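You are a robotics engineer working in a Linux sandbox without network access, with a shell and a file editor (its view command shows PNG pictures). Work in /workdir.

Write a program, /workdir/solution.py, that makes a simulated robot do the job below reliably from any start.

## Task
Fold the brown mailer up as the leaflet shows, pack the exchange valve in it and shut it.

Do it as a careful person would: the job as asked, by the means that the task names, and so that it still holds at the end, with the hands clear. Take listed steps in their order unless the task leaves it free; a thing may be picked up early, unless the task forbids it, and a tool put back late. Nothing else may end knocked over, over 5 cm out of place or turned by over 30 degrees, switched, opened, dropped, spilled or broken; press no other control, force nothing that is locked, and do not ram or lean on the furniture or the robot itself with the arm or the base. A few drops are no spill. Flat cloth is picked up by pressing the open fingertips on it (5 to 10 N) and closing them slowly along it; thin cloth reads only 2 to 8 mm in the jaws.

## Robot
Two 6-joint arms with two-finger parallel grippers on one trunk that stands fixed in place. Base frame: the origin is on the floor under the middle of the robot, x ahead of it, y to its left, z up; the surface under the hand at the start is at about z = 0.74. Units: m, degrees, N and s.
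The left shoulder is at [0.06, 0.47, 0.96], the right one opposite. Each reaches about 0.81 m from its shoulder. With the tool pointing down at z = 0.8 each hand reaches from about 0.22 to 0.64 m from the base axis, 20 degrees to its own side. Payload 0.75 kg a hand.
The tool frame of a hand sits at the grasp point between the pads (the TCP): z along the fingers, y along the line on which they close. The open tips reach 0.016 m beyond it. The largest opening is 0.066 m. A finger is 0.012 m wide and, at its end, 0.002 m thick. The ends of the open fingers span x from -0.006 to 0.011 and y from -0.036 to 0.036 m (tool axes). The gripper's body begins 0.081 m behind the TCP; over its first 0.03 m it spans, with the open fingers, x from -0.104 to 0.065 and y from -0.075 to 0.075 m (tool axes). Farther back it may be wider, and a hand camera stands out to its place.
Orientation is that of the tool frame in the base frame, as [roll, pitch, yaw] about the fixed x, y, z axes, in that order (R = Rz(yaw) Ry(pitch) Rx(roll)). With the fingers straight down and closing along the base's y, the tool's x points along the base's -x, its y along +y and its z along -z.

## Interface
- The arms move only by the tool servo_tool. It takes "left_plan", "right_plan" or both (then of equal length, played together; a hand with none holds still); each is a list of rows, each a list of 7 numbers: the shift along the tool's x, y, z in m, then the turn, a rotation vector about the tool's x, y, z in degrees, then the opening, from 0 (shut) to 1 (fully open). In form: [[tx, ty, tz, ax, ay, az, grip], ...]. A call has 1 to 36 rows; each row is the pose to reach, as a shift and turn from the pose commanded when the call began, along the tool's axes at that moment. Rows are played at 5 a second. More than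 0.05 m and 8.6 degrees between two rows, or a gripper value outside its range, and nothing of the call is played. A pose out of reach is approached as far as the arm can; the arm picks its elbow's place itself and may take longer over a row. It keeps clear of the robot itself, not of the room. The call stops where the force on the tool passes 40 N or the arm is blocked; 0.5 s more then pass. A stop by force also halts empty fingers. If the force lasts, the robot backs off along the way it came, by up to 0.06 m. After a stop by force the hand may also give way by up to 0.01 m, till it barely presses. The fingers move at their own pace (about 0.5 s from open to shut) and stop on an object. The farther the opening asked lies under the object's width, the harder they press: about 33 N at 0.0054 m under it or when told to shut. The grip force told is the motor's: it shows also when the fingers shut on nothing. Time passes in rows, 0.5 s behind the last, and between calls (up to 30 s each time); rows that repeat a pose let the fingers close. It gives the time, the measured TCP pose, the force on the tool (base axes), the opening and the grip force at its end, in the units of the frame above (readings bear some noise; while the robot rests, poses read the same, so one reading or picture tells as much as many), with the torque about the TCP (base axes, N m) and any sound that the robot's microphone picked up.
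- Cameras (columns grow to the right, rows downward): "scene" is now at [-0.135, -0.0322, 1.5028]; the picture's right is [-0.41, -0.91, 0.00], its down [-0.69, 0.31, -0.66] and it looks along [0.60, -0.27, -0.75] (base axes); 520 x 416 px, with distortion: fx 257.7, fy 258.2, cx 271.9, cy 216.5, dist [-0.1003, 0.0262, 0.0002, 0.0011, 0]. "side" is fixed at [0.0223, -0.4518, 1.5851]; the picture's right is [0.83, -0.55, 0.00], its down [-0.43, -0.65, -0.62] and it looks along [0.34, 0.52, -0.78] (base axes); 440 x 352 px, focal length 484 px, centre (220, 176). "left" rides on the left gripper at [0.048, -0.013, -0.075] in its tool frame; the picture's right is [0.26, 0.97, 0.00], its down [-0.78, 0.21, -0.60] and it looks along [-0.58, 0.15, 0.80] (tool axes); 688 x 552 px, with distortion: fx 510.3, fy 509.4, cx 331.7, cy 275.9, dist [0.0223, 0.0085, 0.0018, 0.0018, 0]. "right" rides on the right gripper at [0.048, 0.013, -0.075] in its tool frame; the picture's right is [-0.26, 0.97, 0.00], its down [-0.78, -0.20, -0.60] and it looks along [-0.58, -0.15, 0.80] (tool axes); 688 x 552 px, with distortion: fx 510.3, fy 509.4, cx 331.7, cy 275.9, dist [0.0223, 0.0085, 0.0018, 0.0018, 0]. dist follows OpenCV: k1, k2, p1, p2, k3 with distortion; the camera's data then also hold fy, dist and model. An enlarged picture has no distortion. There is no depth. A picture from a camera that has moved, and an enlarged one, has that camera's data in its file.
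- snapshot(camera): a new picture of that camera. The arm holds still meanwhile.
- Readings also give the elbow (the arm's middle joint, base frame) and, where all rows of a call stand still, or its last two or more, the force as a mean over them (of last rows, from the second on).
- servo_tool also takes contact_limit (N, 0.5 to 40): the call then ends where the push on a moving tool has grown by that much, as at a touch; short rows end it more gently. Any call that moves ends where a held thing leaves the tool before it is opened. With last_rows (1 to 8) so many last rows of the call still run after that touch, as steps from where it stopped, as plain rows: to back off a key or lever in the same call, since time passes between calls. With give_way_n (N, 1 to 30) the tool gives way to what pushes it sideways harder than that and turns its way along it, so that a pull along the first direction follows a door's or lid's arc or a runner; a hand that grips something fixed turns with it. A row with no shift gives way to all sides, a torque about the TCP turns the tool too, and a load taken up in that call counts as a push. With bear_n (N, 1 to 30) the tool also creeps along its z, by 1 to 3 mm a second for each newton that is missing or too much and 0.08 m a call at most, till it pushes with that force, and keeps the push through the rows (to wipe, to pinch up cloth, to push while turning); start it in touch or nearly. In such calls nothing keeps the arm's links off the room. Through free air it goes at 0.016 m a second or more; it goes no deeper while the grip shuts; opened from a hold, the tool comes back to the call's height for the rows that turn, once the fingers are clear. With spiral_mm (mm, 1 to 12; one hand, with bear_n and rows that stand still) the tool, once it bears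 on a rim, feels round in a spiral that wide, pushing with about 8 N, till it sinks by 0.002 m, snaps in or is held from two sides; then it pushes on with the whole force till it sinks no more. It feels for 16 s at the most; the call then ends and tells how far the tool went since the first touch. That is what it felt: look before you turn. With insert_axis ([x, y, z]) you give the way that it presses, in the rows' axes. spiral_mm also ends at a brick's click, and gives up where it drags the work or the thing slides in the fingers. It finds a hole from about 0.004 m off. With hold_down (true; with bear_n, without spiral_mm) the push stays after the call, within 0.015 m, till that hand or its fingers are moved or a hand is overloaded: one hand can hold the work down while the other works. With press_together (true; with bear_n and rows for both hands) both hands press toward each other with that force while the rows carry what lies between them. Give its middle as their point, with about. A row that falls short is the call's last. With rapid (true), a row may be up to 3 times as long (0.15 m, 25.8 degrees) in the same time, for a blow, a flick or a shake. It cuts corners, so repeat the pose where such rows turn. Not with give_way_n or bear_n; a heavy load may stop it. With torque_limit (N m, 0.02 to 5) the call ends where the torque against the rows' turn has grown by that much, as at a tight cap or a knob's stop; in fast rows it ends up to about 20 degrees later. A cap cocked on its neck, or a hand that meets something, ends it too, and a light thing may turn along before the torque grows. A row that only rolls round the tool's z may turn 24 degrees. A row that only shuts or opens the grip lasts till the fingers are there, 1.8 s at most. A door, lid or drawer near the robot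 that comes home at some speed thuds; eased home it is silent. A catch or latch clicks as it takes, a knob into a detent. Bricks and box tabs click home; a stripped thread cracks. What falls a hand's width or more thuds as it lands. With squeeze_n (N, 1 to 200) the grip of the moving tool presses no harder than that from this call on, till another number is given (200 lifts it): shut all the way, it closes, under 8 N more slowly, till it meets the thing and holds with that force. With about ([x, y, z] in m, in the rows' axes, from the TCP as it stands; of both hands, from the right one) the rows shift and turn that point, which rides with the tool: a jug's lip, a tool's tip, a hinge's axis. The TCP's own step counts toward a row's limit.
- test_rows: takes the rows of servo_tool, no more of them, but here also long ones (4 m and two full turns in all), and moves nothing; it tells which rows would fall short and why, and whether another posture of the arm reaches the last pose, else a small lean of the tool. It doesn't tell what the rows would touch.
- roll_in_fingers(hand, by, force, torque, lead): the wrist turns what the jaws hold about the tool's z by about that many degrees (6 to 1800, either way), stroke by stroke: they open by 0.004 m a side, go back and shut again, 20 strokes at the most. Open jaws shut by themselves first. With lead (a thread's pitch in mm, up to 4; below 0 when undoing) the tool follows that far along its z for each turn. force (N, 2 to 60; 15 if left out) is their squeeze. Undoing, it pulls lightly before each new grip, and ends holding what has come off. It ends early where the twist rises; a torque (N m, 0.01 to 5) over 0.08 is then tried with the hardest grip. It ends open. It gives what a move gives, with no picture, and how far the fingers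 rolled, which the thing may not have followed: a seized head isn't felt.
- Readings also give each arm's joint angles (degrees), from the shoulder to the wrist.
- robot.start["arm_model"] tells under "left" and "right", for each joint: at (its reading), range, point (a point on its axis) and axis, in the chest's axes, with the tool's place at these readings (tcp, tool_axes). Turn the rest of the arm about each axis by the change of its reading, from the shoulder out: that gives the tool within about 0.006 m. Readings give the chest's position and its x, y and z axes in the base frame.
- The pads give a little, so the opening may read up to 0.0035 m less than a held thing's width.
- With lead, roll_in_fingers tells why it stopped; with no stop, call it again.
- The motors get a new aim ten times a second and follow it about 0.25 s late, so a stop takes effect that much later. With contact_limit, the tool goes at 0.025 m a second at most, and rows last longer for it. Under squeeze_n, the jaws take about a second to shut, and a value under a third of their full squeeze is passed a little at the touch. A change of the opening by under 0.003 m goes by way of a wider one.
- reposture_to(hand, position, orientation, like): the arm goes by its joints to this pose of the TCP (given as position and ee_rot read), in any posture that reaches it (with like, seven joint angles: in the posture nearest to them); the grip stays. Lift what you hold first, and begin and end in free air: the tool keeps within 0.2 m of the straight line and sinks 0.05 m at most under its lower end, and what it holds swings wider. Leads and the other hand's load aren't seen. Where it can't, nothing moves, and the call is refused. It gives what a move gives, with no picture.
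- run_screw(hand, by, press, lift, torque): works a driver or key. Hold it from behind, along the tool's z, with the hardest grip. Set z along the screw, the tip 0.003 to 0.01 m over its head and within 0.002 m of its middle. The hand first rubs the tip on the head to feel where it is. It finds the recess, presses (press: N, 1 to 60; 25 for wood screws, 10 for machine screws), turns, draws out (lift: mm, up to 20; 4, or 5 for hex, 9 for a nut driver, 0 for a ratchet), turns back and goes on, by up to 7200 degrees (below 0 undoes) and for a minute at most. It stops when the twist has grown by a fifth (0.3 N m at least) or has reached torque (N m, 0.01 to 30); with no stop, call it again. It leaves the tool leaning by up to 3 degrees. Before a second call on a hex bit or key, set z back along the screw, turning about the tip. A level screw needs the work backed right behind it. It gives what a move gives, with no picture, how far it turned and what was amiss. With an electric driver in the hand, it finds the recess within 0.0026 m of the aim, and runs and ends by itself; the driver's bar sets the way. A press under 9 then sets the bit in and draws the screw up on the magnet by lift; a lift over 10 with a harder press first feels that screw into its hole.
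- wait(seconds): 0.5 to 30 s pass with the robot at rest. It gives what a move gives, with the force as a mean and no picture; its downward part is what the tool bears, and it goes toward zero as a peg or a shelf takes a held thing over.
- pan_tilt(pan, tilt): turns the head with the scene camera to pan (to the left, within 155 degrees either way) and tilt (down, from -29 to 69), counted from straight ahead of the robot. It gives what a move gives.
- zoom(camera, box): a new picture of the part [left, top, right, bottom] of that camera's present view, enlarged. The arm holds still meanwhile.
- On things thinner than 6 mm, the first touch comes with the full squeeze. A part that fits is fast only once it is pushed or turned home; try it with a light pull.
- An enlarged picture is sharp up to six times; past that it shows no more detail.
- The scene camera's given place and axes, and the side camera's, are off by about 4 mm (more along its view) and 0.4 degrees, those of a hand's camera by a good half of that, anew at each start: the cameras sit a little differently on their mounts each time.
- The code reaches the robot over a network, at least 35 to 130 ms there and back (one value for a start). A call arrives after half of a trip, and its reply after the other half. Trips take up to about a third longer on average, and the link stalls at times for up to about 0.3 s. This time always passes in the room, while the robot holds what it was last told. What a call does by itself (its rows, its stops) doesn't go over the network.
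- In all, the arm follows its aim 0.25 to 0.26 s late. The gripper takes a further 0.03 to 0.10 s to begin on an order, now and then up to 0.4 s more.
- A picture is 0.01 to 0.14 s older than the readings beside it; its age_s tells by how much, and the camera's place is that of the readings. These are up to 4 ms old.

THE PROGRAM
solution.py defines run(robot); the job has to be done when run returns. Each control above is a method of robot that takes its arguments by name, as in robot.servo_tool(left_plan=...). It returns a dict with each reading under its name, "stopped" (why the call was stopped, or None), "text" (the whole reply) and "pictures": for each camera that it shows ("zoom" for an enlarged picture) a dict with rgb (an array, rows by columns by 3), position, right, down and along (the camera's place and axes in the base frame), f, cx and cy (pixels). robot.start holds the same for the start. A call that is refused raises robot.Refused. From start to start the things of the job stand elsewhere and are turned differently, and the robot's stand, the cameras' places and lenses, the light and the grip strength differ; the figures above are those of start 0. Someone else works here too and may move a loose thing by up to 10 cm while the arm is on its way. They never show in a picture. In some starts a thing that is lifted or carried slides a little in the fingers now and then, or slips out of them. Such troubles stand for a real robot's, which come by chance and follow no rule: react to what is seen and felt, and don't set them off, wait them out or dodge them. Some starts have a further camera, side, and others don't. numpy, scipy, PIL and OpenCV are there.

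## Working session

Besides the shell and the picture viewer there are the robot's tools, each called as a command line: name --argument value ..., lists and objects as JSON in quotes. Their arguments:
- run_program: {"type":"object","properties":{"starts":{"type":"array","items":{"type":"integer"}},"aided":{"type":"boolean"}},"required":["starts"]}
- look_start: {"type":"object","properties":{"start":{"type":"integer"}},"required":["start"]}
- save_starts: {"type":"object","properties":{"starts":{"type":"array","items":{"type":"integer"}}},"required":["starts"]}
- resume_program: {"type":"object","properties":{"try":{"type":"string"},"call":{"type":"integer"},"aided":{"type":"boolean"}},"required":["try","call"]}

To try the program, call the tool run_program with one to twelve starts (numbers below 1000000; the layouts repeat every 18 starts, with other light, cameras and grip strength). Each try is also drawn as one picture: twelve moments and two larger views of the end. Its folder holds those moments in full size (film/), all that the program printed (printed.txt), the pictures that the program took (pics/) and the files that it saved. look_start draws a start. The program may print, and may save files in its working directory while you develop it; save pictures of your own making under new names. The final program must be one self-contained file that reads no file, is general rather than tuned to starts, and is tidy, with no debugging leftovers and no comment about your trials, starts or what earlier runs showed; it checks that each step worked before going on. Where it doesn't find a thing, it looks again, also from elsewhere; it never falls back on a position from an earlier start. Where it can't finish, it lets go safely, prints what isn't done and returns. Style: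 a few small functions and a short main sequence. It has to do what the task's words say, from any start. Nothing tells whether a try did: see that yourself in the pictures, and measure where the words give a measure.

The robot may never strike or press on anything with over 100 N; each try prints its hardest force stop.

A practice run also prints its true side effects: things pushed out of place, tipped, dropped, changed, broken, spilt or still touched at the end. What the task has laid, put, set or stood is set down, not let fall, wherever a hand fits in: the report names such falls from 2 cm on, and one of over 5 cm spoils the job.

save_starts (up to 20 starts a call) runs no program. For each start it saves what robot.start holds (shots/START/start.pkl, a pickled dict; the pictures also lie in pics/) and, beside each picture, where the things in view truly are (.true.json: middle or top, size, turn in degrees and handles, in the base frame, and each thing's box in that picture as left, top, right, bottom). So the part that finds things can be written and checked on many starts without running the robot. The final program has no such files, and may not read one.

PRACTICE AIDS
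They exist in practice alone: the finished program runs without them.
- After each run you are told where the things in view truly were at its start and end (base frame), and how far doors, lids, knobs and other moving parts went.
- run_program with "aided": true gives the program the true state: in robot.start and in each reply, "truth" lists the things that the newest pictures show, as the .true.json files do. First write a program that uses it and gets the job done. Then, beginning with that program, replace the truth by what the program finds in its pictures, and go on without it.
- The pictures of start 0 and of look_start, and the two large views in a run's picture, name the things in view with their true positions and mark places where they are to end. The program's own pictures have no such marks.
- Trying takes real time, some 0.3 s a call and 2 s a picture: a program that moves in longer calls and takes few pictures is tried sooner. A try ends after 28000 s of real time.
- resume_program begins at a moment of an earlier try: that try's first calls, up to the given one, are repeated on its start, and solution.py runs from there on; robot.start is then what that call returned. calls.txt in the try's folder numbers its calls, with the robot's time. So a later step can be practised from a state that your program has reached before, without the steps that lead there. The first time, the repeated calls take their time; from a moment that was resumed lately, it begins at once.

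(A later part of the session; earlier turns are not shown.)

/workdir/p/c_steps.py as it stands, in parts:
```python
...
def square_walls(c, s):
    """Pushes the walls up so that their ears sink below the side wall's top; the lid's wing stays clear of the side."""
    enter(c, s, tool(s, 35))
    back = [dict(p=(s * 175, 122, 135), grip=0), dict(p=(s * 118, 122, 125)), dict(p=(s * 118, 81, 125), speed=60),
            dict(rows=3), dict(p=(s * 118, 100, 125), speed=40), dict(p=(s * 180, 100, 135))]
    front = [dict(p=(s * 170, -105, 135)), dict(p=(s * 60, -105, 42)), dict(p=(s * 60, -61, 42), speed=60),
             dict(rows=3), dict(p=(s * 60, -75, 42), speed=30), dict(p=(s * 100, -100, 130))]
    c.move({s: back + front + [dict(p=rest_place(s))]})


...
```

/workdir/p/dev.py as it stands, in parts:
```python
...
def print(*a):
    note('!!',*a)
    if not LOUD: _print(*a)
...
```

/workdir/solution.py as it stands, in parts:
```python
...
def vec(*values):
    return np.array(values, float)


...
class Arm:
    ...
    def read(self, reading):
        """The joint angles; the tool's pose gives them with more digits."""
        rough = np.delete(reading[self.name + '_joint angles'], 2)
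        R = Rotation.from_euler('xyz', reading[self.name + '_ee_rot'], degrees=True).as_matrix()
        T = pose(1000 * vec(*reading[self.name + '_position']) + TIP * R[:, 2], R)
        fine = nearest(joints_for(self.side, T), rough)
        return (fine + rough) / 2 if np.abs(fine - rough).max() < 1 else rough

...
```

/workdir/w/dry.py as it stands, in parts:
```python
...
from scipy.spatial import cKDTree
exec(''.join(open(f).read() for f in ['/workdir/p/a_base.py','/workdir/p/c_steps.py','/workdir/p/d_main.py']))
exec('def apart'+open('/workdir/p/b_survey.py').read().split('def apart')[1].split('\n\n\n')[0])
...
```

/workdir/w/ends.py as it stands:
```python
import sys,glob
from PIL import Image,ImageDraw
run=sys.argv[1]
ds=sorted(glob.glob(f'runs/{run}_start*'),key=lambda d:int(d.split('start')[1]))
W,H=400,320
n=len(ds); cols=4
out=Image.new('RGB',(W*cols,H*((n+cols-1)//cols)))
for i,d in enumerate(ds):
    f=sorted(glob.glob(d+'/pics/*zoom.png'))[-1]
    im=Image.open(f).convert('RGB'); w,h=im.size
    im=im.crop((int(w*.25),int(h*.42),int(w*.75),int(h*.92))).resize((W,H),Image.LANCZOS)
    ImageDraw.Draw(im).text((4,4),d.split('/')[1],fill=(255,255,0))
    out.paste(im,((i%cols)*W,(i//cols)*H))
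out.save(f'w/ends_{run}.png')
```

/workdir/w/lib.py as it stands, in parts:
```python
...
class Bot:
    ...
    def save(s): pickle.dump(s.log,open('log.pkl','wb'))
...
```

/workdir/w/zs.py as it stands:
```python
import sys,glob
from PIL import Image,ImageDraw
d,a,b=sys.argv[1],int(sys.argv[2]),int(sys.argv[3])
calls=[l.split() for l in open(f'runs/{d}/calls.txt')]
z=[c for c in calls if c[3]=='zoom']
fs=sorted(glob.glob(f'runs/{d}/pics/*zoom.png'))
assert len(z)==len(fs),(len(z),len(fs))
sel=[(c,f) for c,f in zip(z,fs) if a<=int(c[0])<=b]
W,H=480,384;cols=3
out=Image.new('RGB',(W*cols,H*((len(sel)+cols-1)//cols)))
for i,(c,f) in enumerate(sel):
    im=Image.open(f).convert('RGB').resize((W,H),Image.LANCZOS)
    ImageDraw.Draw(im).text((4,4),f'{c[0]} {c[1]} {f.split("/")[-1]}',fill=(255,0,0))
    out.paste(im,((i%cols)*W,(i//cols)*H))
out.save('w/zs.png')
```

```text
truly, at the start (base frame, m): brown mailer middle [0.29, 0.057, 0.741], turned -82.0 degrees; exchange valve middle [0.504, -0.209, 0.763], turned 159.0 degrees; brown mailer inside top [0.294, 0.058, 0.743], turned -82.0 degrees; brown mailer left back ear middle [0.359, 0.189, 0.741], turned to 0.0 degrees (shut 90.0, open 0.0); brown mailer left outer wall middle [0.272, 0.183, 0.741], turned to -0.0 degrees (shut 90.0, open 0.0); brown mailer back wall middle [0.377, 0.07, 0.741], turned to -0.0 degrees (shut 90.0, open 0.0); brown mailer left wall top middle [0.267, 0.215, 0.741], turned to 0.0 degrees (shut 90.0, open 0.0); brown mailer left inner wall middle [0.263, 0.247, 0.741], turned to 0.0 degrees (shut 90.0, open 0.0); brown mailer left lid wing middle [0.448, 0.189, 0.741], turned to 0.0 degrees (shut 90.0, open 0.0); brown mailer lid middle [0.463, 0.082, 0.741], turned to -0.0 degrees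 (shut 90.0, open 0.0); brown mailer left front ear middle [0.187, 0.164, 0.741], turned to -0.0 degrees (shut 90.0, open 0.0); brown mailer front wall middle [0.203, 0.045, 0.741], turned to 0.0 degrees (shut 90.0, open 0.0); brown mailer right inner wall middle [0.318, -0.133, 0.741], turned to 0.0 degrees (shut 90.0, open 0.0); brown mailer right wall top middle [0.313, -0.101, 0.741], turned to 0.0 degrees (shut 90.0, open 0.0); brown mailer right outer wall middle [0.308, -0.069, 0.741], turned to -0.0 degrees (shut 90.0, open 0.0); brown mailer right back ear middle [0.393, -0.05, 0.741], turned to 0.0 degrees (shut 90.0, open 0.0)
truly, at the end (base frame, m): brown mailer middle [0.411, -0.007, 0.741], turned -92.0 degrees; exchange valve middle [0.414, -0.008, 0.766], turned 86.0 degrees; brown mailer inside top [0.415, -0.007, 0.743], turned -92.0 degrees; brown mailer left wall top middle [0.415, 0.088, 0.8], turned to 87.4 degrees (shut 90.0, open 0.0); brown mailer right wall top middle [0.407, -0.102, 0.8], turned to 86.3 degrees (shut 90.0, open 0.0); brown mailer left outer wall middle [0.415, 0.092, 0.771], turned to 89.5 degrees (shut 90.0, open 0.0); brown mailer left front ear middle [0.38, 0.09, 0.771], turned to 89.5 degrees (shut 90.0, open 0.0); brown mailer right outer wall middle [0.407, -0.105, 0.771], turned to 89.5 degrees (shut 90.0, open 0.0); brown mailer left inner wall middle [0.415, 0.085, 0.771], turned to 91.9 degrees (shut 90.0, open 0.0); brown mailer left lid wing middle [0.415, 0.08, 0.776], turned to 90.2 degrees (shut 90.0, open 0.0); brown mailer right front ear middle [0.372, -0.1, 0.771], turned to 89.5 degrees (shut 90.0, open 0.0); brown mailer left back ear middle [0.447, 0.087, 0.769], turned to 89.5 degrees (shut 90.0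, open 0.0); brown mailer right inner wall middle [0.407, -0.098, 0.771], turned to 93.0 degrees (shut 90.0, open 0.0); brown mailer right lid wing middle [0.407, -0.093, 0.776], turned to 91.8 degrees (shut 90.0, open 0.0); brown mailer right back ear middle [0.439, -0.103, 0.769], turned to 89.5 degrees (shut 90.0, open 0.0); brown mailer lid middle [0.411, -0.007, 0.797], turned to 91.1 degrees (shut 90.0, open 0.0)
truly, parts that move: brown mailer left back ear turns from 90 (shut) to 0 (open) degrees: 0 at the start, -48.5 to 151.8 on the way, 89.5 at the end; brown mailer left outer wall turns from 90 (shut) to 0 (open) degrees: -0 at the start, -0 to 90.6 on the way, 89.5 at the end; brown mailer back wall turns from 90 (shut) to 0 (open) degrees: -0 at the start, -0 to 153.3 on the way, 91.3 at the end; brown mailer left wall top turns from 90 (shut) to 0 (open) degrees: 0 at the start, 0 to 98.9 on the way, 87.4 at the end; brown mailer left inner wall turns from 90 (shut) to 0 (open) degrees: 0 at the start, 0 to 109.5 on the way, 91.9 at the end; brown mailer left lid wing turns from 90 (shut) to 0 (open) degrees: 0 at the start, -14.6 to 153.6 on the way, 90.2 at the end; brown mailer lid turns from 90 (shut) to 0 (open) degrees: -0 at the start, -1.8 to 91.1 on the way, 91.1 at the end; brown mailer left front ear turns from 90 (shut) to 0 (open) degrees: -0 at the start, -29.4 to 150.3 on the way, 89.5 at the end
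fold the back wall up: could not lift a wing
The mailer is folded, packed and shut.

start 78: the program ran to its end; ended at 1045 s after 337 calls; force stops 0; side effects: none; picture: runs/088_start78/film.png
truly, at the start (base frame, m): brown mailer middle [0.335, 0.174, 0.741], turned -121.0 degrees; exchange valve middle [0.417, -0.123, 0.763], turned -163.0 degrees; brown mailer inside top [0.339, 0.172, 0.743], turned -121.0 degrees; brown mailer left front ear middle [0.322, 0.323, 0.741], turned to -0.0 degrees (shut 90.0, open 0.0); brown mailer right back ear middle [0.349, 0.026, 0.741], turned to 0.0 degrees (shut 90.0, open 0.0); brown mailer left outer wall middle [0.4, 0.284, 0.741], turned to -0.0 degrees (shut 90.0, open 0.0); brown mailer left wall top middle [0.417, 0.312, 0.741], turned to 0.0 degrees (shut 90.0, open 0.0); brown mailer right lid wing middle [0.432, -0.008, 0.741], turned to 0.0 degrees (shut 90.0, open 0.0); brown mailer left inner wall middle [0.433, 0.339, 0.741], turned to 0.0 degrees (shut 90.0, open 0.0); brown mailer right wall top middle [0.254, 0.037, 0.741], turned to 0.0 degrees (shut 90.0, open 0.0); brown mailer right inner wall middle [0.238, 0.009, 0.741], turned to 0.0 degrees (shut 90.0, open 0.0); brown mailer right outer wall middle [0.271, 0.065, 0.741], turned to -0.0 degrees (shut 90.0, open 0.0); brown mailer front wall middle [0.26, 0.219, 0.741], turned to 0.0 degrees (shut 90.0, open 0.0); brown mailer left back ear middle [0.472, 0.235, 0.741], turned to 0.0 degrees (shut 90.0, open 0.0); brown mailer back wall middle [0.411, 0.13, 0.741], turned to -0.0 degrees (shut 90.0, open 0.0); brown mailer lid middle [0.486, 0.086, 0.741], turned to -0.0 degrees (shut 90.0, open 0.0)
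truly, at the end (base frame, m): brown mailer middle [0.406, -0.014, 0.741], turned -94.0 degrees; exchange valve middle [0.411, -0.015, 0.766], turned -94.0 degrees; brown mailer inside top [0.41, -0.015, 0.743], turned -94.0 degrees; brown mailer left wall top middle [0.413, 0.081, 0.8], turned to 87.5 degrees (shut 90.0, open 0.0); brown mailer right wall top middle [0.4, -0.109, 0.8], turned to 87.2 degrees (shut 90.0, open 0.0); brown mailer left outer wall middle [0.413, 0.084, 0.771], turned to 89.5 degrees (shut 90.0, open 0.0); brown mailer left front ear middle [0.38, 0.083, 0.77], turned to 89.5 degrees (shut 90.0, open 0.0); brown mailer right outer wall middle [0.4, -0.113, 0.771], turned to 89.5 degrees (shut 90.0, open 0.0); brown mailer left inner wall middle [0.413, 0.077, 0.771], turned to 91.8 degrees (shut 90.0, open 0.0); brown mailer left lid wing middle [0.412, 0.072, 0.776], turned to 91.1 degrees (shut 90.0, open 0.0); brown mailer right inner wall middle [0.4, -0.106, 0.771], turned to 92.1 degrees (shut 90.0, open 0.0); brown mailer left back ear middle [0.445, 0.078, 0.769], turned to 89.5 degrees (shut 90.0, open 0.0); brown mailer right lid wing middle [0.4, -0.1, 0.776], turned to 93.4 degrees (shut 90.0, open 0.0); brown mailer right back ear middle [0.432, -0.112, 0.769], turned to 89.5 degrees (shut 90.0, open 0.0); brown mailer lid middle [0.407, -0.014, 0.797], turned to 91.1 degrees (shut 90.0, open 0.0); brown mailer front wall middle [0.347, -0.01, 0.77], turned to 88.9 degrees (shut 90.0, open 0.0)
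truly, parts that move: brown mailer left front ear turns from 90 (shut) to 0 (open) degrees: -0 at the start, -31.4 to 151.2 on the way, 89.5 at the end; brown mailer right back ear turns from 90 (shut) to 0 (open) degrees: 0 at the start, -54.8 to 151.8 on the way, 89.5 at the end; brown mailer left outer wall turns from 90 (shut) to 0 (open) degrees: -0 at the start, -0 to 90.5 on the way, 89.5 at the end; brown mailer left wall top turns from 90 (shut) to 0 (open) degrees: 0 at the start, -0.1 to 99 on the way, 87.5 at the end; brown mailer right lid wing turns from 90 (shut) to 0 (open) degrees: 0 at the start, 0 to 158.6 on the way, 93.4 at the end; brown mailer left inner wall turns from 90 (shut) to 0 (open) degrees: 0 at the start, 0 to 100.3 on the way, 91.8 at the end; brown mailer right wall top turns from 90 (shut) to 0 (open) degrees: 0 at the start, -1.6 to 98.6 on the way, 87.2 at the end; brown mailer right inner wall turns from 90 (shut) to 0 (open) degrees: 0 at the start, -0.1 to 97.5 on the way, 92.1 at the end
The mailer is folded, packed and shut.

start 79: the program ran to its end; ended at 1090 s after 392 calls; force stops 0; side effects: none; picture: runs/088_start79/film.png
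truly, at the start (base frame, m): brown mailer middle [0.283, 0.228, 0.741], turned -122.0 degrees; exchange valve middle [0.423, -0.093, 0.763], turned 27.0 degrees; brown mailer inside top [0.287, 0.226, 0.743], turned -122.0 degrees; brown mailer right lid wing middle [0.375, 0.043, 0.741], turned to 0.0 degrees (shut 90.0, open 0.0); brown mailer right back ear middle [0.293, 0.079, 0.741], turned to 0.0 degrees (shut 90.0, open 0.0); brown mailer lid middle [0.431, 0.135, 0.741], turned to -0.0 degrees (shut 90.0, open 0.0); brown mailer tuck flap middle [0.501, 0.091, 0.741], turned to -0.0 degrees (shut 90.0, open 0.0); brown mailer right inner wall middle [0.182, 0.065, 0.741], turned to 0.0 degrees (shut 90.0, open 0.0); brown mailer right outer wall middle [0.216, 0.12, 0.741], turned to -0.0 degrees (shut 90.0, open 0.0); brown mailer back wall middle [0.358, 0.181, 0.741], turned to -0.0 degrees (shut 90.0, open 0.0); brown mailer left outer wall middle [0.351, 0.336, 0.741], turned to -0.0 degrees (shut 90.0, open 0.0); brown mailer left wall top middle [0.368, 0.363, 0.741], turned to 0.0 degrees (shut 90.0, open 0.0); brown mailer left inner wall middle [0.385, 0.39, 0.741], turned to 0.0 degrees (shut 90.0, open 0.0); brown mailer left front ear middle [0.274, 0.376, 0.741], turned to -0.0 degrees (shut 90.0, open 0.0); brown mailer left back ear middle [0.421, 0.284, 0.741], turned to 0.0 degrees (shut 90.0, open 0.0); brown mailer front wall middle [0.209, 0.274, 0.741], turned to 0.0 degrees (shut 90.0, open 0.0)
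truly, at the end (base frame, m): brown mailer middle [0.397, -0.013, 0.741], turned -95.0 degrees; exchange valve middle [0.401, -0.016, 0.766], turned 84.0 degrees; brown mailer inside top [0.401, -0.014, 0.743], turned -95.0 degrees; brown mailer left wall top middle [0.406, 0.082, 0.8], turned to 85.5 degrees (shut 90.0, open 0.0); brown mailer right wall top middle [0.389, -0.108, 0.799], turned to 93.0 degrees (shut 90.0, open 0.0); brown mailer left outer wall middle [0.406, 0.085, 0.771], turned to 89.5 degrees (shut 90.0, open 0.0); brown mailer right outer wall middle [0.389, -0.111, 0.771], turned to 89.5 degrees (shut 90.0, open 0.0); brown mailer left front ear middle [0.373, 0.085, 0.77], turned to 89.5 degrees (shut 90.0, open 0.0); brown mailer left inner wall middle [0.406, 0.078, 0.772], turned to 93.8 degrees (shut 90.0, open 0.0); brown mailer left lid wing middle [0.405, 0.073, 0.776], turned to 92.0 degrees (shut 90.0, open 0.0); brown mailer right inner wall middle [0.389, -0.104, 0.771], turned to 86.2 degrees (shut 90.0, open 0.0); brown mailer right lid wing middle [0.39, -0.099, 0.776], turned to 92.9 degrees (shut 90.0, open 0.0); brown mailer right back ear middle [0.421, -0.111, 0.769], turned to 89.5 degrees (shut 90.0, open 0.0); brown mailer left back ear middle [0.438, 0.079, 0.769], turned to 89.5 degrees (shut 90.0, open 0.0); brown mailer lid middle [0.398, -0.013, 0.797], turned to 91.1 degrees (shut 90.0, open 0.0); brown mailer front wall middle [0.338, -0.008, 0.77], turned to 89.0 degrees (shut 90.0, open 0.0)
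truly, parts that move: brown mailer right lid wing turns from 90 (shut) to 0 (open) degrees: 0 at the start, 0 to 160.7 on the way, 92.9 at the end; brown mailer right back ear turns from 90 (shut) to 0 (open) degrees: 0 at the start, -55.5 to 154.1 on the way, 89.5 at the end; brown mailer lid turns from 90 (shut) to 0 (open) degrees: -0 at the start, -4.4 to 91.1 on the way, 91.1 at the end; brown mailer tuck flap turns from 90 (shut) to 0 (open) degrees: -0 at the start, -0 to 105.4 on the way, 88.5 at the end; brown mailer right inner wall turns from 90 (shut) to 0 (open) degrees: 0 at the start, 0 to 100.5 on the way, 86.2 at the end; brown mailer right outer wall turns from 90 (shut) to 0 (open) degrees: -0 at the start, -0 to 90.7 on the way, 89.5 at the end; brown mailer back wall turns from 90 (shut) to 0 (open) degrees: -0 at the start, -0 to 155.2 on the way, 91.3 at the end; brown mailer left outer wall turns from 90 (shut) to 0 (open) degrees: -0 at the start, -0.1 to 90.5 on the way, 89.5 at the end
pack the valve: a hand has lost its hold
pack the valve: a hand has lost its hold
The mailer is folded, packed and shut.

start 83: the program ran to its end; ended at 1042 s after 337 calls; force stops 1, the hardest at 40 N; side effects: none; picture: runs/088_start83/film.png
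truly, at the start (base frame, m): brown mailer middle [0.262, 0.213, 0.741], turned -87.0 degrees; exchange valve middle [0.441, -0.13, 0.763], turned -17.0 degrees; brown mailer inside top [0.266, 0.214, 0.743], turned -87.0 degrees; brown mailer right inner wall middle [0.272, 0.022, 0.741], turned to 0.0 degrees (shut 90.0, open 0.0); brown mailer right wall top middle [0.27, 0.054, 0.741], turned to 0.0 degrees (shut 90.0, open 0.0); brown mailer right outer wall middle [0.268, 0.086, 0.741], turned to -0.0 degrees (shut 90.0, open 0.0); brown mailer right back ear middle [0.355, 0.097, 0.741], turned to 0.0 degrees (shut 90.0, open 0.0); brown mailer right front ear middle [0.182, 0.088, 0.741], turned to -0.0 degrees (shut 90.0, open 0.0); brown mailer left back ear middle [0.343, 0.339, 0.741], turned to 0.0 degrees (shut 90.0, open 0.0); brown mailer left inner wall middle [0.252, 0.405, 0.741], turned to 0.0 degrees (shut 90.0, open 0.0); brown mailer left lid wing middle [0.432, 0.331, 0.741], turned to 0.0 degrees (shut 90.0, open 0.0); brown mailer left wall top middle [0.254, 0.373, 0.741], turned to 0.0 degrees (shut 90.0, open 0.0); brown mailer left outer wall middle [0.256, 0.341, 0.741], turned to -0.0 degrees (shut 90.0, open 0.0); brown mailer right lid wing middle [0.443, 0.114, 0.741], turned to 0.0 degrees (shut 90.0, open 0.0); brown mailer back wall middle [0.35, 0.218, 0.741], turned to -0.0 degrees (shut 90.0, open 0.0); brown mailer front wall middle [0.174, 0.209, 0.741], turned to 0.0 degrees (shut 90.0, open 0.0)
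truly, at the end (base frame, m): brown mailer middle [0.402, -0.002, 0.741], turned -91.0 degrees; exchange valve middle [0.408, -0.001, 0.766], turned -92.0 degrees; brown mailer inside top [0.406, -0.003, 0.743], turned -91.0 degrees; brown mailer left wall top middle [0.404, 0.093, 0.799], turned to 91.9 degrees (shut 90.0, open 0.0); brown mailer right wall top middle [0.4, -0.098, 0.8], turned to 85.8 degrees (shut 90.0, open 0.0); brown mailer left outer wall middle [0.405, 0.096, 0.771], turned to 89.5 degrees (shut 90.0, open 0.0); brown mailer left front ear middle [0.371, 0.093, 0.77], turned to 89.5 degrees (shut 90.0, open 0.0); brown mailer right outer wall middle [0.4, -0.101, 0.771], turned to 89.5 degrees (shut 90.0, open 0.0); brown mailer left inner wall middle [0.404, 0.089, 0.771], turned to 87.4 degrees (shut 90.0, open 0.0); brown mailer left lid wing middle [0.404, 0.084, 0.776], turned to 92.2 degrees (shut 90.0, open 0.0); brown mailer right front ear middle [0.367, -0.097, 0.77], turned to 89.5 degrees (shut 90.0, open 0.0); brown mailer left back ear middle [0.437, 0.092, 0.769], turned to 89.5 degrees (shut 90.0, open 0.0); brown mailer right inner wall middle [0.4, -0.094, 0.771], turned to 93.4 degrees (shut 90.0, open 0.0); brown mailer right lid wing middle [0.4, -0.089, 0.776], turned to 91.5 degrees (shut 90.0, open 0.0); brown mailer right back ear middle [0.432, -0.098, 0.769], turned to 89.5 degrees (shut 90.0, open 0.0); brown mailer lid middle [0.403, -0.002, 0.797], turned to 91.2 degrees (shut 90.0, open 0.0)
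truly, parts that move: brown mailer right inner wall turns from 90 (shut) to 0 (open) degrees: 0 at the start, 0 to 112 on the way, 93.4 at the end; brown mailer right wall top turns from 90 (shut) to 0 (open) degrees: 0 at the start, -1.1 to 98.7 on the way, 85.8 at the end; brown mailer right outer wall turns from 90 (shut) to 0 (open) degrees: -0 at the start, -0.1 to 90.6 on the way, 89.5 at the end; brown mailer right back ear turns from 90 (shut) to 0 (open) degrees: 0 at the start, -60.3 to 153.9 on the way, 89.5 at the end; brown mailer right front ear turns from 90 (shut) to 0 (open) degrees: -0 at the start, -30.6 to 157.2 on the way, 89.5 at the end; brown mailer left back ear turns from 90 (shut) to 0 (open) degrees: 0 at the start, -60.3 to 153.8 on the way, 89.5 at the end; brown mailer left inner wall turns from 90 (shut) to 0 (open) degrees: 0 at the start, 0 to 96.2 on the way, 87.4 at the end; brown mailer left lid wing turns from 90 (shut) to 0 (open) degrees: 0 at the start, -16.8 to 157 on the way, 92.2 at the end
roll the left side into its slots: a move was stopped (stopped in row 4 (right hand): the force on the tool passed its limit at 40 N (the readings are from after the stop); the commanded pose is now the measured one)
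pack the valve: the right hand has missed its grip
The mailer is folded, packed and shut.

start 85: the program ran to its end; ended at 981 s after 324 calls; force stops 0; side effects: none; picture: runs/088_start85/film.png
truly, at the start (base frame, m): brown mailer middle [0.303, 0.164, 0.741], turned -111.0 degrees; exchange valve middle [0.426, -0.125, 0.763], turned -109.0 degrees; brown mailer inside top [0.307, 0.162, 0.743], turned -111.0 degrees; brown mailer left inner wall middle [0.373, 0.342, 0.741], turned to 0.0 degrees (shut 90.0, open 0.0); brown mailer left wall top middle [0.361, 0.313, 0.741], turned to 0.0 degrees (shut 90.0, open 0.0); brown mailer left outer wall middle [0.35, 0.283, 0.741], turned to -0.0 degrees (shut 90.0, open 0.0); brown mailer right inner wall middle [0.234, -0.015, 0.741], turned to 0.0 degrees (shut 90.0, open 0.0); brown mailer right wall top middle [0.245, 0.015, 0.741], turned to 0.0 degrees (shut 90.0, open 0.0); brown mailer right back ear middle [0.34, 0.019, 0.741], turned to 0.0 degrees (shut 90.0, open 0.0); brown mailer right outer wall middle [0.257, 0.045, 0.741], turned to -0.0 degrees (shut 90.0, open 0.0); brown mailer left back ear middle [0.428, 0.245, 0.741], turned to 0.0 degrees (shut 90.0, open 0.0); brown mailer left front ear middle [0.266, 0.308, 0.741], turned to -0.0 degrees (shut 90.0, open 0.0); brown mailer right lid wing middle [0.428, -0.001, 0.741], turned to 0.0 degrees (shut 90.0, open 0.0); brown mailer left lid wing middle [0.506, 0.201, 0.741], turned to 0.0 degrees (shut 90.0, open 0.0); brown mailer back wall middle [0.385, 0.132, 0.741], turned to -0.0 degrees (shut 90.0, open 0.0); brown mailer lid middle [0.466, 0.1, 0.741], turned to -0.0 degrees (shut 90.0, open 0.0)
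truly, at the end (base frame, m): brown mailer middle [0.399, -0.018, 0.741], turned -93.0 degrees; exchange valve middle [0.402, -0.02, 0.766], turned -96.0 degrees; brown mailer inside top [0.403, -0.018, 0.743], turned -93.0 degrees; brown mailer left wall top middle [0.404, 0.077, 0.799], turned to 93.8 degrees (shut 90.0, open 0.0); brown mailer right wall top middle [0.393, -0.113, 0.8], turned to 88.0 degrees (shut 90.0, open 0.0); brown mailer left outer wall middle [0.405, 0.081, 0.771], turned to 89.5 degrees (shut 90.0, open 0.0); brown mailer left front ear middle [0.37, 0.079, 0.771], turned to 89.5 degrees (shut 90.0, open 0.0); brown mailer right outer wall middle [0.393, -0.116, 0.771], turned to 89.5 degrees (shut 90.0, open 0.0); brown mailer right front ear middle [0.359, -0.11, 0.771], turned to 89.5 degrees (shut 90.0, open 0.0); brown mailer left inner wall middle [0.404, 0.074, 0.771], turned to 85.5 degrees (shut 90.0, open 0.0); brown mailer left lid wing middle [0.404, 0.069, 0.776], turned to 91.9 degrees (shut 90.0, open 0.0); brown mailer right inner wall middle [0.393, -0.109, 0.771], turned to 91.3 degrees (shut 90.0, open 0.0); brown mailer right lid wing middle [0.394, -0.105, 0.776], turned to 89.7 degrees (shut 90.0, open 0.0); brown mailer right back ear middle [0.425, -0.114, 0.769], turned to 89.5 degrees (shut 90.0, open 0.0); brown mailer left back ear middle [0.437, 0.075, 0.769], turned to 89.5 degrees (shut 90.0, open 0.0); brown mailer lid middle [0.399, -0.018, 0.797], turned to 91.1 degrees (shut 90.0, open 0.0)
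truly, parts that move: brown mailer left inner wall turns from 90 (shut) to 0 (open) degrees: 0 at the start, 0 to 100.6 on the way, 85.5 at the end; brown mailer left wall top turns from 90 (shut) to 0 (open) degrees: 0 at the start, -0.1 to 99 on the way, 93.8 at the end; brown mailer left outer wall turns from 90 (shut) to 0 (open) degrees: -0 at the start, -0 to 90.6 on the way, 89.5 at the end; brown mailer right inner wall turns from 90 (shut) to 0 (open) degrees: 0 at the start, 0 to 103.4 on the way, 91.3 at the end; brown mailer right wall top turns from 90 (shut) to 0 (open) degrees: 0 at the start, -1 to 98.7 on the way, 88 at the end; brown mailer right back ear turns from 90 (shut) to 0 (open) degrees: 0 at the start, -59.4 to 152.4 on the way, 89.5 at the end; brown mailer right outer wall turns from 90 (shut) to 0 (open) degrees: -0 at the start, -0.1 to 90.6 on the way, 89.5 at the end; brown mailer left back ear turns from 90 (shut) to 0 (open) degrees: 0 at the start, -59.4 to 151.4 on the way, 89.5 at the end
set the valve aside: a move was stopped (stopped in row 7 (right hand): the force on the tool changed by as much as was asked; the commanded pose now lies on the row's line, as far along as the tool got)
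The mailer is folded, packed and shut.
```

```bash
cd /workdir && cmp solution.py final_088.py
python w/ends.py 088; python w/zs.py 088_start79 255 345; python - <<'E'
from PIL import Image
a=Image.open('/workdir/w/ends_088.png'); a.resize((1200,a.height*3//4),Image.LANCZOS).save('/workdir/w/ends_088s.png')
a=Image.open('/workdir/w/zs.png'); print(a.size)
W,H=480,384; n=a.height//H*3; cols=6
o=Image.new('RGB',(cols*260,(n+cols-1)//cols*208))
for i in range(n): o.paste(a.crop((i%3*W,i//3*H,i%3*W+W,i//3*H+H)).resize((260,208),Image.LANCZOS),(i%cols*260,i//cols*208))
o.save('/workdir/w/zs2.png')
E
```

```text
(1440, 2304)
```

View /workdir/w/ends_088s.png

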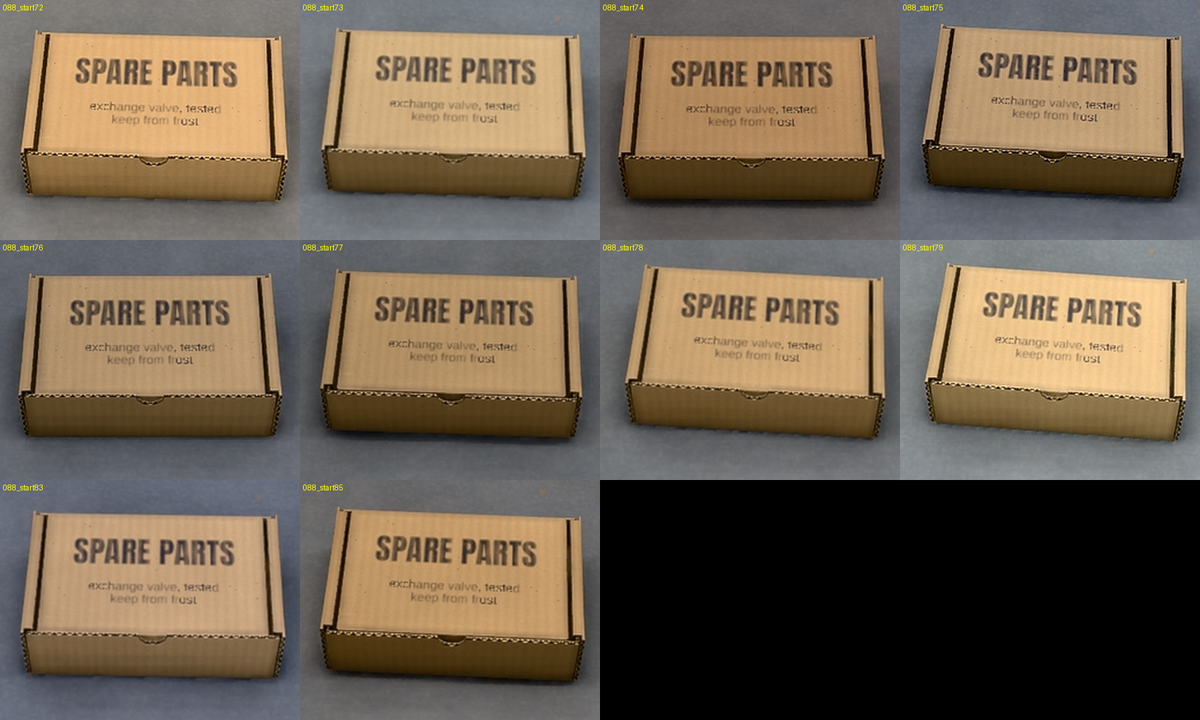

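View /workdir/w/zs2.png

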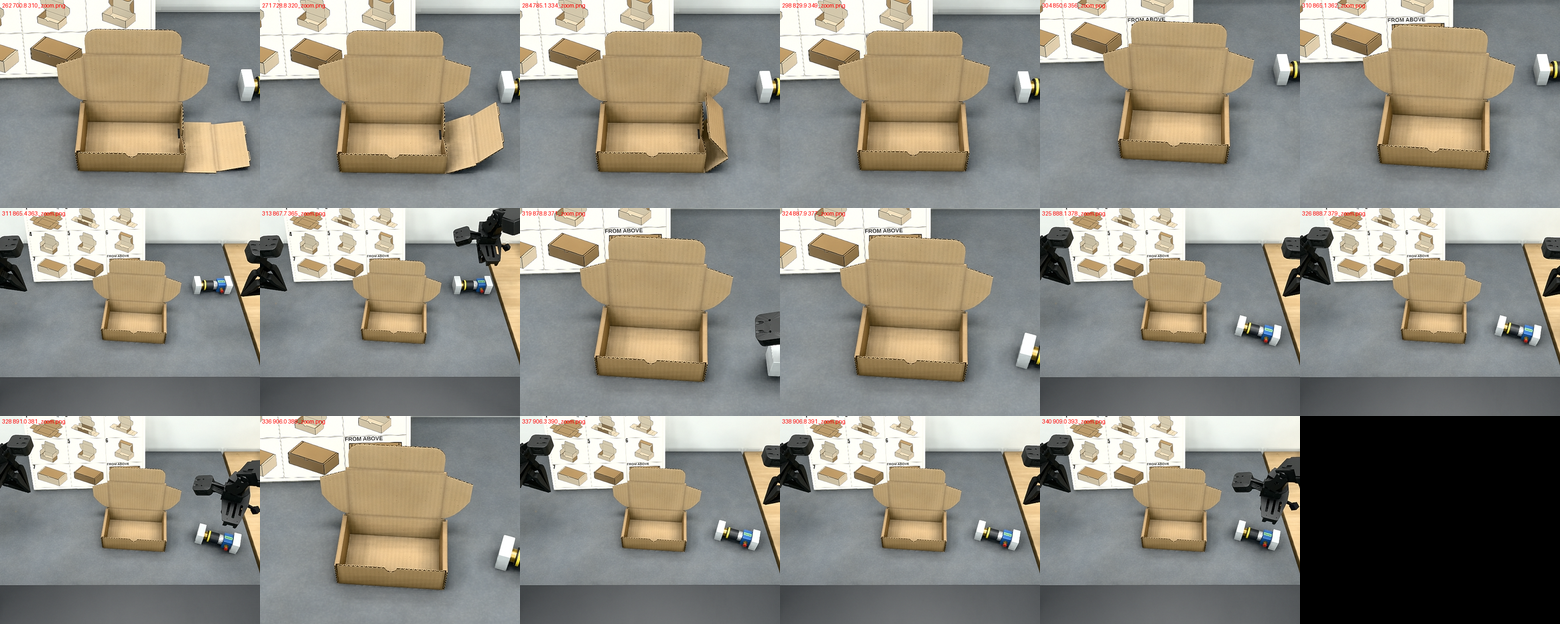

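```bash
cd /workdir && for s in 72 73 76 83; do echo -n "$s: "; python - <<E
c=[l.split() for l in open('runs/088_start$s/calls.txt')]
t=[float(x[1]) for x in c]
print([(c[i][0],t[i],round(t[i+1]-t[i],1)) for i in range(1,len(c)-1) if 7.6<t[i]-t[i-1]<8.1 and c[i-1][3]=='reposture_to' and c[i][3]=='servo_tool' and 400<t[i]<800 and t[i+1]-t[i]<5])
E
done
cat > p/e13.py <<'E'


def run(robot):
    """probe: the force readings through the rest of square_walls"""
    r=robot.start
    def show(t,r): _print(t,*['%s p%s F%s'%(n[0],f(1000*vec(*r[n+'_position']),1),f(r[n+'_force'])) for n in('left','right')],(r.get('stopped') or '')[:40])
    show('start',r)
    R=Rotation.from_euler('xyz',r['left_ee_rot'],degrees=True).as_matrix(); d=R.T@vec(1,-.05,0)
    for k in range(8):
        r=robot.servo_tool(left_plan=[[*(d*.00275),0,0,0,0]]); show('%.0f'%(-22+2.75*(k+1)),r)
        if r['stopped']: return
    for k in range(2): show('hold',robot.servo_tool(left_plan=[[0,0,0,0,0,0,0]]*3))
    show('back',robot.servo_tool(left_plan=[[*(-d*.005*k),0,0,0,0] for k in(1,2,3)]))
E
./mk p/e13.py
```

```text
72: [('178', 499.7, 1.4), ('188', 534.3, 1.9), ('198', 569.3, 4.5), ('255', 760.2, 4.5)]
73: [('197', 557.2, 1.2), ('207', 592.3, 4.8), ('258', 772.7, 4.6)]
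76: [('163', 459.4, 1.1), ('173', 492.9, 4.5), ('228', 677.5, 4.6)]
83: [('186', 545.9, 4.6), ('238', 728.5, 4.7)]
```

resume_program --try "088_start76" --call 163

```text
start 76: the program ran to its end; ended at 469 s after 11 calls; force stops 0; side effects: mailer is still touched; mailer front is still touched; picture: runs/089_start76/film.png
truly, at the start (base frame, m): brown mailer middle [0.32, 0.021, 0.741], turned -83.0 degrees; exchange valve middle [0.491, -0.175, 0.763], turned 6.0 degrees; brown mailer inside top [0.324, 0.021, 0.743], turned -83.0 degrees; brown mailer left outer wall middle [0.306, 0.148, 0.741], turned to -0.0 degrees (shut 90.0, open 0.0); brown mailer back wall middle [0.408, 0.031, 0.741], turned to -0.0 degrees (shut 90.0, open 0.0); brown mailer right wall top middle [0.339, -0.138, 0.741], turned to 0.0 degrees (shut 90.0, open 0.0); brown mailer left back ear middle [0.393, 0.151, 0.741], turned to 0.0 degrees (shut 90.0, open 0.0); brown mailer right inner wall middle [0.342, -0.17, 0.741], turned to 0.0 degrees (shut 90.0, open 0.0); brown mailer right outer wall middle [0.335, -0.106, 0.741], turned to -0.0 degrees (shut 90.0, open 0.0); brown mailer left wall top middle [0.302, 0.18, 0.741], turned to 0.0 degrees (shut 90.0, open 0.0); brown mailer right front ear middle [0.248, -0.109, 0.741], turned to -0.0 degrees (shut 90.0, open 0.0); brown mailer front wall middle [0.233, 0.011, 0.741], turned to 0.0 degrees (shut 90.0, open 0.0); brown mailer left front ear middle [0.221, 0.131, 0.741], turned to -0.0 degrees (shut 90.0, open 0.0); brown mailer left inner wall middle [0.299, 0.211, 0.741], turned to 0.0 degrees (shut 90.0, open 0.0); brown mailer right back ear middle [0.42, -0.09, 0.741], turned to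 0.0 degrees (shut 90.0, open 0.0); brown mailer left lid wing middle [0.483, 0.148, 0.741], turned to 0.0 degrees (shut 90.0, open 0.0)
truly, at the end (base frame, m): brown mailer middle [0.435, 0.004, 0.741], turned -94.0 degrees; exchange valve middle [0.579, -0.291, 0.763], turned -91.0 degrees; brown mailer inside top [0.439, 0.003, 0.743], turned -94.0 degrees; brown mailer front wall middle [0.377, 0.008, 0.77], turned to 92.2 degrees (shut 90.0, open 0.0); brown mailer left front ear middle [0.409, 0.101, 0.768], turned to 88.7 degrees (shut 90.0, open 0.0); brown mailer right front ear middle [0.396, -0.088, 0.768], turned to 90.9 degrees (shut 90.0, open 0.0); brown mailer back wall middle [0.495, 0.0, 0.771], turned to 86.8 degrees (shut 90.0, open 0.0); brown mailer right back ear middle [0.463, -0.093, 0.771], turned to 91.0 degrees (shut 90.0, open 0.0); brown mailer left outer wall middle [0.443, 0.128, 0.755], turned to 26.8 degrees (shut 90.0, open 0.0); brown mailer right outer wall middle [0.426, -0.124, 0.742], turned to 0.7 degrees (shut 90.0, open 0.0); brown mailer left back ear middle [0.476, 0.096, 0.771], turned to 89.7 degrees (shut 90.0, open 0.0); brown mailer left wall top middle [0.445, 0.156, 0.77], turned to 11.6 degrees (shut 90.0, open 0.0); brown mailer left inner wall middle [0.447, 0.179, 0.792], turned to 6.5 degrees (shut 90.0, open 0.0); brown mailer lid middle [0.5, -0.001, 0.857], turned to 0.3 degrees (shut 90.0, open 0.0); brown mailer right wall top middle [0.424, -0.156, 0.742], turned to 0.2 degrees (shut 90.0, open 0.0); brown mailer right lid wing middle [0.492, -0.109, 0.858], turned to 0.1 degrees (shut 90.0, open 0.0)
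truly, parts that move: brown mailer left outer wall turns from 90 (shut) to 0 (open) degrees: -0 at the start, -0 to 58.8 on the way, 26.8 at the end; brown mailer back wall turns from 90 (shut) to 0 (open) degrees: -0 at the start, -0 to 155.9 on the way, 86.8 at the end; brown mailer right wall top turns from 90 (shut) to 0 (open) degrees: 0 at the start, -0.1 to 0.3 on the way, 0.2 at the end; brown mailer left back ear turns from 90 (shut) to 0 (open) degrees: 0 at the start, -57.6 to 152.2 on the way, 89.7 at the end; brown mailer right inner wall turns from 90 (shut) to 0 (open) degrees: 0 at the start, 0 to 0.1 on the way, 0 at the end; brown mailer right outer wall turns from 90 (shut) to 0 (open) degrees: -0 at the start, -0 to 0.9 on the way, 0.7 at the end; brown mailer left wall top turns from 90 (shut) to 0 (open) degrees: 0 at the start, 0 to 22.3 on the way, 11.6 at the end; brown mailer right front ear turns from 90 (shut) to 0 (open) degrees: -0 at the start, -29.1 to 154.4 on the way, 90.9 at the end
start l p[367.6, 82.2, 805.0] F[-4, 1, 3] r p[418.5, -25.1, 758.7] F[-4, -6, 26] 
-19 l p[370.1, 81.0, 804.6] F[-4, 2, 2] r p[418.5, -25.1, 758.7] F[-3, -5, 26] 
-16 l p[372.5, 81.0, 804.8] F[-4, 3, 1] r p[418.6, -25.1, 758.7] F[-3, -5, 27] 
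-14 l p[374.1, 80.7, 805.0] F[-3, 3, 2] r p[418.6, -25.1, 758.7] F[-4, -5, 27] 
-11 l p[377.5, 80.5, 805.0] F[-4, 2, 2] r p[418.6, -25.0, 758.7] F[-3, -5, 27] 
-8 l p[379.7, 79.8, 804.8] F[-4, 3, 2] r p[418.6, -25.0, 758.7] F[-3, -4, 27] 
-6 l p[379.5, 79.8, 804.8] F[-5, 3, 2] r p[418.6, -25.0, 758.7] F[-1, -5, 26] 
-3 l p[379.5, 79.5, 804.9] F[-8, 7, 4] r p[418.7, -25.1, 758.6] F[-3, -4, 25] 
0 l p[379.7, 78.7, 805.1] F[-12, 9, 6] r p[418.8, -25.1, 758.6] F[-2, -4, 24] 
hold l p[379.9, 78.7, 805.1] F[-12, 8, 6] r p[418.9, -25.1, 758.6] F[-2, -3, 25] 
hold l p[380.2, 78.6, 805.1] F[-11, 8, 6] r p[419.0, -25.1, 758.6] F[-2, -4, 25] 
back l p[378.5, 81.3, 800.9] F[2, -2, -1] r p[419.0, -25.1, 758.6] F[-3, -6, 28]
```

```bash
cd /workdir && cat > p/e13.py <<'E'


def run(robot):
    """probe: repeated pushes, gentle and as before"""
    r=robot.start
    R=Rotation.from_euler('xyz',r['left_ee_rot'],degrees=True).as_matrix(); d=R.T@vec(1,-.05,0)/1000
    def go(tag,ys):
        r=robot.servo_tool(left_plan=[[*(d*(y+83)),0,0,0,0] for y in ys]); _print(tag,f(r['right_force']),f(1000*vec(*r['right_position']),1),(r['stopped'] or '')[:60]); return r['stopped']
    for k in range(8):
        if go('gentle',[-76,-73,-70,-67,-64,-64,-64,-64,-69.5,-75,-83]): return
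    for k in range(8):
        if go('before',[-72,-61,-61,-61,-61,-65.7,-70.3,-75,-83]): return
E
./mk p/e13.py
```

```text
(no output)
```

resume_program --try "088_start76" --call 163

```text
start 76: the program ran to its end; ended at 487 s after 11 calls; force stops 1, the hardest at 40 N; side effects: mailer is still touched; mailer front is still touched; picture: runs/090_start76/film.png
truly, at the start (base frame, m): brown mailer middle [0.32, 0.021, 0.741], turned -83.0 degrees; exchange valve middle [0.491, -0.175, 0.763], turned 6.0 degrees; brown mailer inside top [0.324, 0.021, 0.743], turned -83.0 degrees; brown mailer left outer wall middle [0.306, 0.148, 0.741], turned to -0.0 degrees (shut 90.0, open 0.0); brown mailer back wall middle [0.408, 0.031, 0.741], turned to -0.0 degrees (shut 90.0, open 0.0); brown mailer right wall top middle [0.339, -0.138, 0.741], turned to 0.0 degrees (shut 90.0, open 0.0); brown mailer left back ear middle [0.393, 0.151, 0.741], turned to 0.0 degrees (shut 90.0, open 0.0); brown mailer right inner wall middle [0.342, -0.17, 0.741], turned to 0.0 degrees (shut 90.0, open 0.0); brown mailer right outer wall middle [0.335, -0.106, 0.741], turned to -0.0 degrees (shut 90.0, open 0.0); brown mailer left wall top middle [0.302, 0.18, 0.741], turned to 0.0 degrees (shut 90.0, open 0.0); brown mailer right front ear middle [0.248, -0.109, 0.741], turned to -0.0 degrees (shut 90.0, open 0.0); brown mailer front wall middle [0.233, 0.011, 0.741], turned to 0.0 degrees (shut 90.0, open 0.0); brown mailer left front ear middle [0.221, 0.131, 0.741], turned to -0.0 degrees (shut 90.0, open 0.0); brown mailer left inner wall middle [0.299, 0.211, 0.741], turned to 0.0 degrees (shut 90.0, open 0.0); brown mailer right back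 ear middle [0.42, -0.09, 0.741], turned to 0.0 degrees (shut 90.0, open 0.0); brown mailer left lid wing middle [0.483, 0.148, 0.741], turned to 0.0 degrees (shut 90.0, open 0.0)
truly, at the end (base frame, m): brown mailer middle [0.436, 0.003, 0.741], turned -95.0 degrees; exchange valve middle [0.579, -0.291, 0.763], turned -91.0 degrees; brown mailer inside top [0.44, 0.003, 0.743], turned -95.0 degrees; brown mailer front wall middle [0.378, 0.008, 0.77], turned to 92.3 degrees (shut 90.0, open 0.0); brown mailer left front ear middle [0.412, 0.101, 0.768], turned to 88.7 degrees (shut 90.0, open 0.0); brown mailer right front ear middle [0.397, -0.088, 0.768], turned to 90.9 degrees (shut 90.0, open 0.0); brown mailer back wall middle [0.496, -0.002, 0.771], turned to 86.7 degrees (shut 90.0, open 0.0); brown mailer right back ear middle [0.463, -0.094, 0.771], turned to 91.0 degrees (shut 90.0, open 0.0); brown mailer left outer wall middle [0.446, 0.127, 0.754], turned to 26.4 degrees (shut 90.0, open 0.0); brown mailer right outer wall middle [0.426, -0.124, 0.742], turned to 0.9 degrees (shut 90.0, open 0.0); brown mailer left back ear middle [0.478, 0.095, 0.771], turned to 89.6 degrees (shut 90.0, open 0.0); brown mailer left wall top middle [0.448, 0.156, 0.769], turned to 11.5 degrees (shut 90.0, open 0.0); brown mailer lid middle [0.501, -0.002, 0.857], turned to 0.3 degrees (shut 90.0, open 0.0); brown mailer left inner wall middle [0.45, 0.179, 0.791], turned to 6.4 degrees (shut 90.0, open 0.0); brown mailer right wall top middle [0.423, -0.156, 0.742], turned to 0.1 degrees (shut 90.0, open 0.0); brown mailer right lid wing middle [0.492, -0.11, 0.858], turned to 0.1 degrees (shut 90.0, open 0.0)
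truly, parts that move: brown mailer left outer wall turns from 90 (shut) to 0 (open) degrees: -0 at the start, -0 to 27 on the way, 26.4 at the end; brown mailer back wall turns from 90 (shut) to 0 (open) degrees: -0 at the start, -0 to 86.8 on the way, 86.7 at the end; brown mailer right wall top turns from 90 (shut) to 0 (open) degrees: 0 at the start, 0 to 0.2 on the way, 0.1 at the end; brown mailer left back ear turns from 90 (shut) to 0 (open) degrees: 0 at the start, 0 to 89.7 on the way, 89.6 at the end; brown mailer right inner wall turns from 90 (shut) to 0 (open) degrees: 0 at the start, 0 to 0 on the way, 0 at the end; brown mailer right outer wall turns from 90 (shut) to 0 (open) degrees: -0 at the start, -0 to 0.9 on the way, 0.9 at the end; brown mailer left wall top turns from 90 (shut) to 0 (open) degrees: 0 at the start, 0 to 11.7 on the way, 11.5 at the end; brown mailer right front ear turns from 90 (shut) to 0 (open) degrees: -0 at the start, -0 to 90.9 on the way, 90.9 at the end
gentle [-3, -6, 28] [418.7, -25.1, 758.6] 
gentle [-2, -5, 28] [418.7, -25.0, 758.7] 
gentle [-3, -6, 26] [418.8, -25.0, 758.7] 
gentle [-2, -7, 26] [418.8, -24.9, 758.7] 
gentle [-2, -5, 26] [418.9, -24.9, 758.7] 
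gentle [-3, -6, 25] [419.0, -24.9, 758.7] 
gentle [-2, -5, 25] [419.0, -24.8, 758.7] 
gentle [-3, -5, 26] [419.0, -24.9, 758.4] 
before [-2, -6, 26] [419.5, -25.1, 758.4] 
before [-2, -6, 27] [419.5, -24.9, 758.4] 
before [-1, -3, 6] [419.5, -25.1, 758.8] stopped in row 4 (right hand): the force on the tool passed
```

```bash
cd /workdir && python - <<'E'
p='p/c_steps.py'; s=open(p).read()
old="""dict(p=(s * 60, -61, 42), speed=60),
             dict(rows=3), dict(p=(s * 60, -75, 42), speed=30), dict(p=(s * 100, -100, 130))]"""
new="""dict(p=(s * 60, -76, 42), speed=60),
             dict(p=(s * 60, -64, 42), speed=15), dict(rows=3), dict(p=(s * 60, -75, 42), speed=30),
             dict(p=(s * 100, -100, 130))]"""
assert old in s; open(p,'w').write(s.replace(old,new))
E
./mkfinal && diff final_088.py solution.py; cp solution.py final_091.py; python w/dry.py 0 crease_side | cut -c1-200
```

```text
1373 lines
985,986c985,987
<     front = [dict(p=(s * 170, -105, 135)), dict(p=(s * 60, -105, 42)), dict(p=(s * 60, -61, 42), speed=60),
<              dict(rows=3), dict(p=(s * 60, -75, 42), speed=30), dict(p=(s * 100, -100, 130))]
---
>     front = [dict(p=(s * 170, -105, 135)), dict(p=(s * 60, -105, 42)), dict(p=(s * 60, -76, 42), speed=60),
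>              dict(p=(s * 60, -64, 42), speed=15), dict(rows=3), dict(p=(s * 60, -75, 42), speed=30),
>              dict(p=(s * 100, -100, 130))]
crease_side left2 1 N q1<43 q3 27..35 q4 25..54 q5 84..115 step 5 
crease_side left2 -1 N q1<43 q3 36..65 q4 24..62 q5 -99..-80 step 8 Lwing 0@[-118,81,125] front 0@[-60,-73,42] Lfront ear 2@[-60,-76,42]
crease_side left2 -1 F q1<34 q3 -123..-95 q4 -66..-39 q5 -49..-26 step 5 
crease_side right2 -1 N q1<43 q3 27..35 q4 25..54 q5 84..115 step 5 
crease_side right2 1 N q1<43 q3 36..65 q4 24..62 q5 -99..-80 step 8 Rwing 1@[118,81,125] front 0@[60,-67,42] Rfront ear 2@[60,-73,42]
crease_side right2 1 F q1<34 q3 -123..-95 q4 -66..-39 q5 -49..-26 step 5 
```

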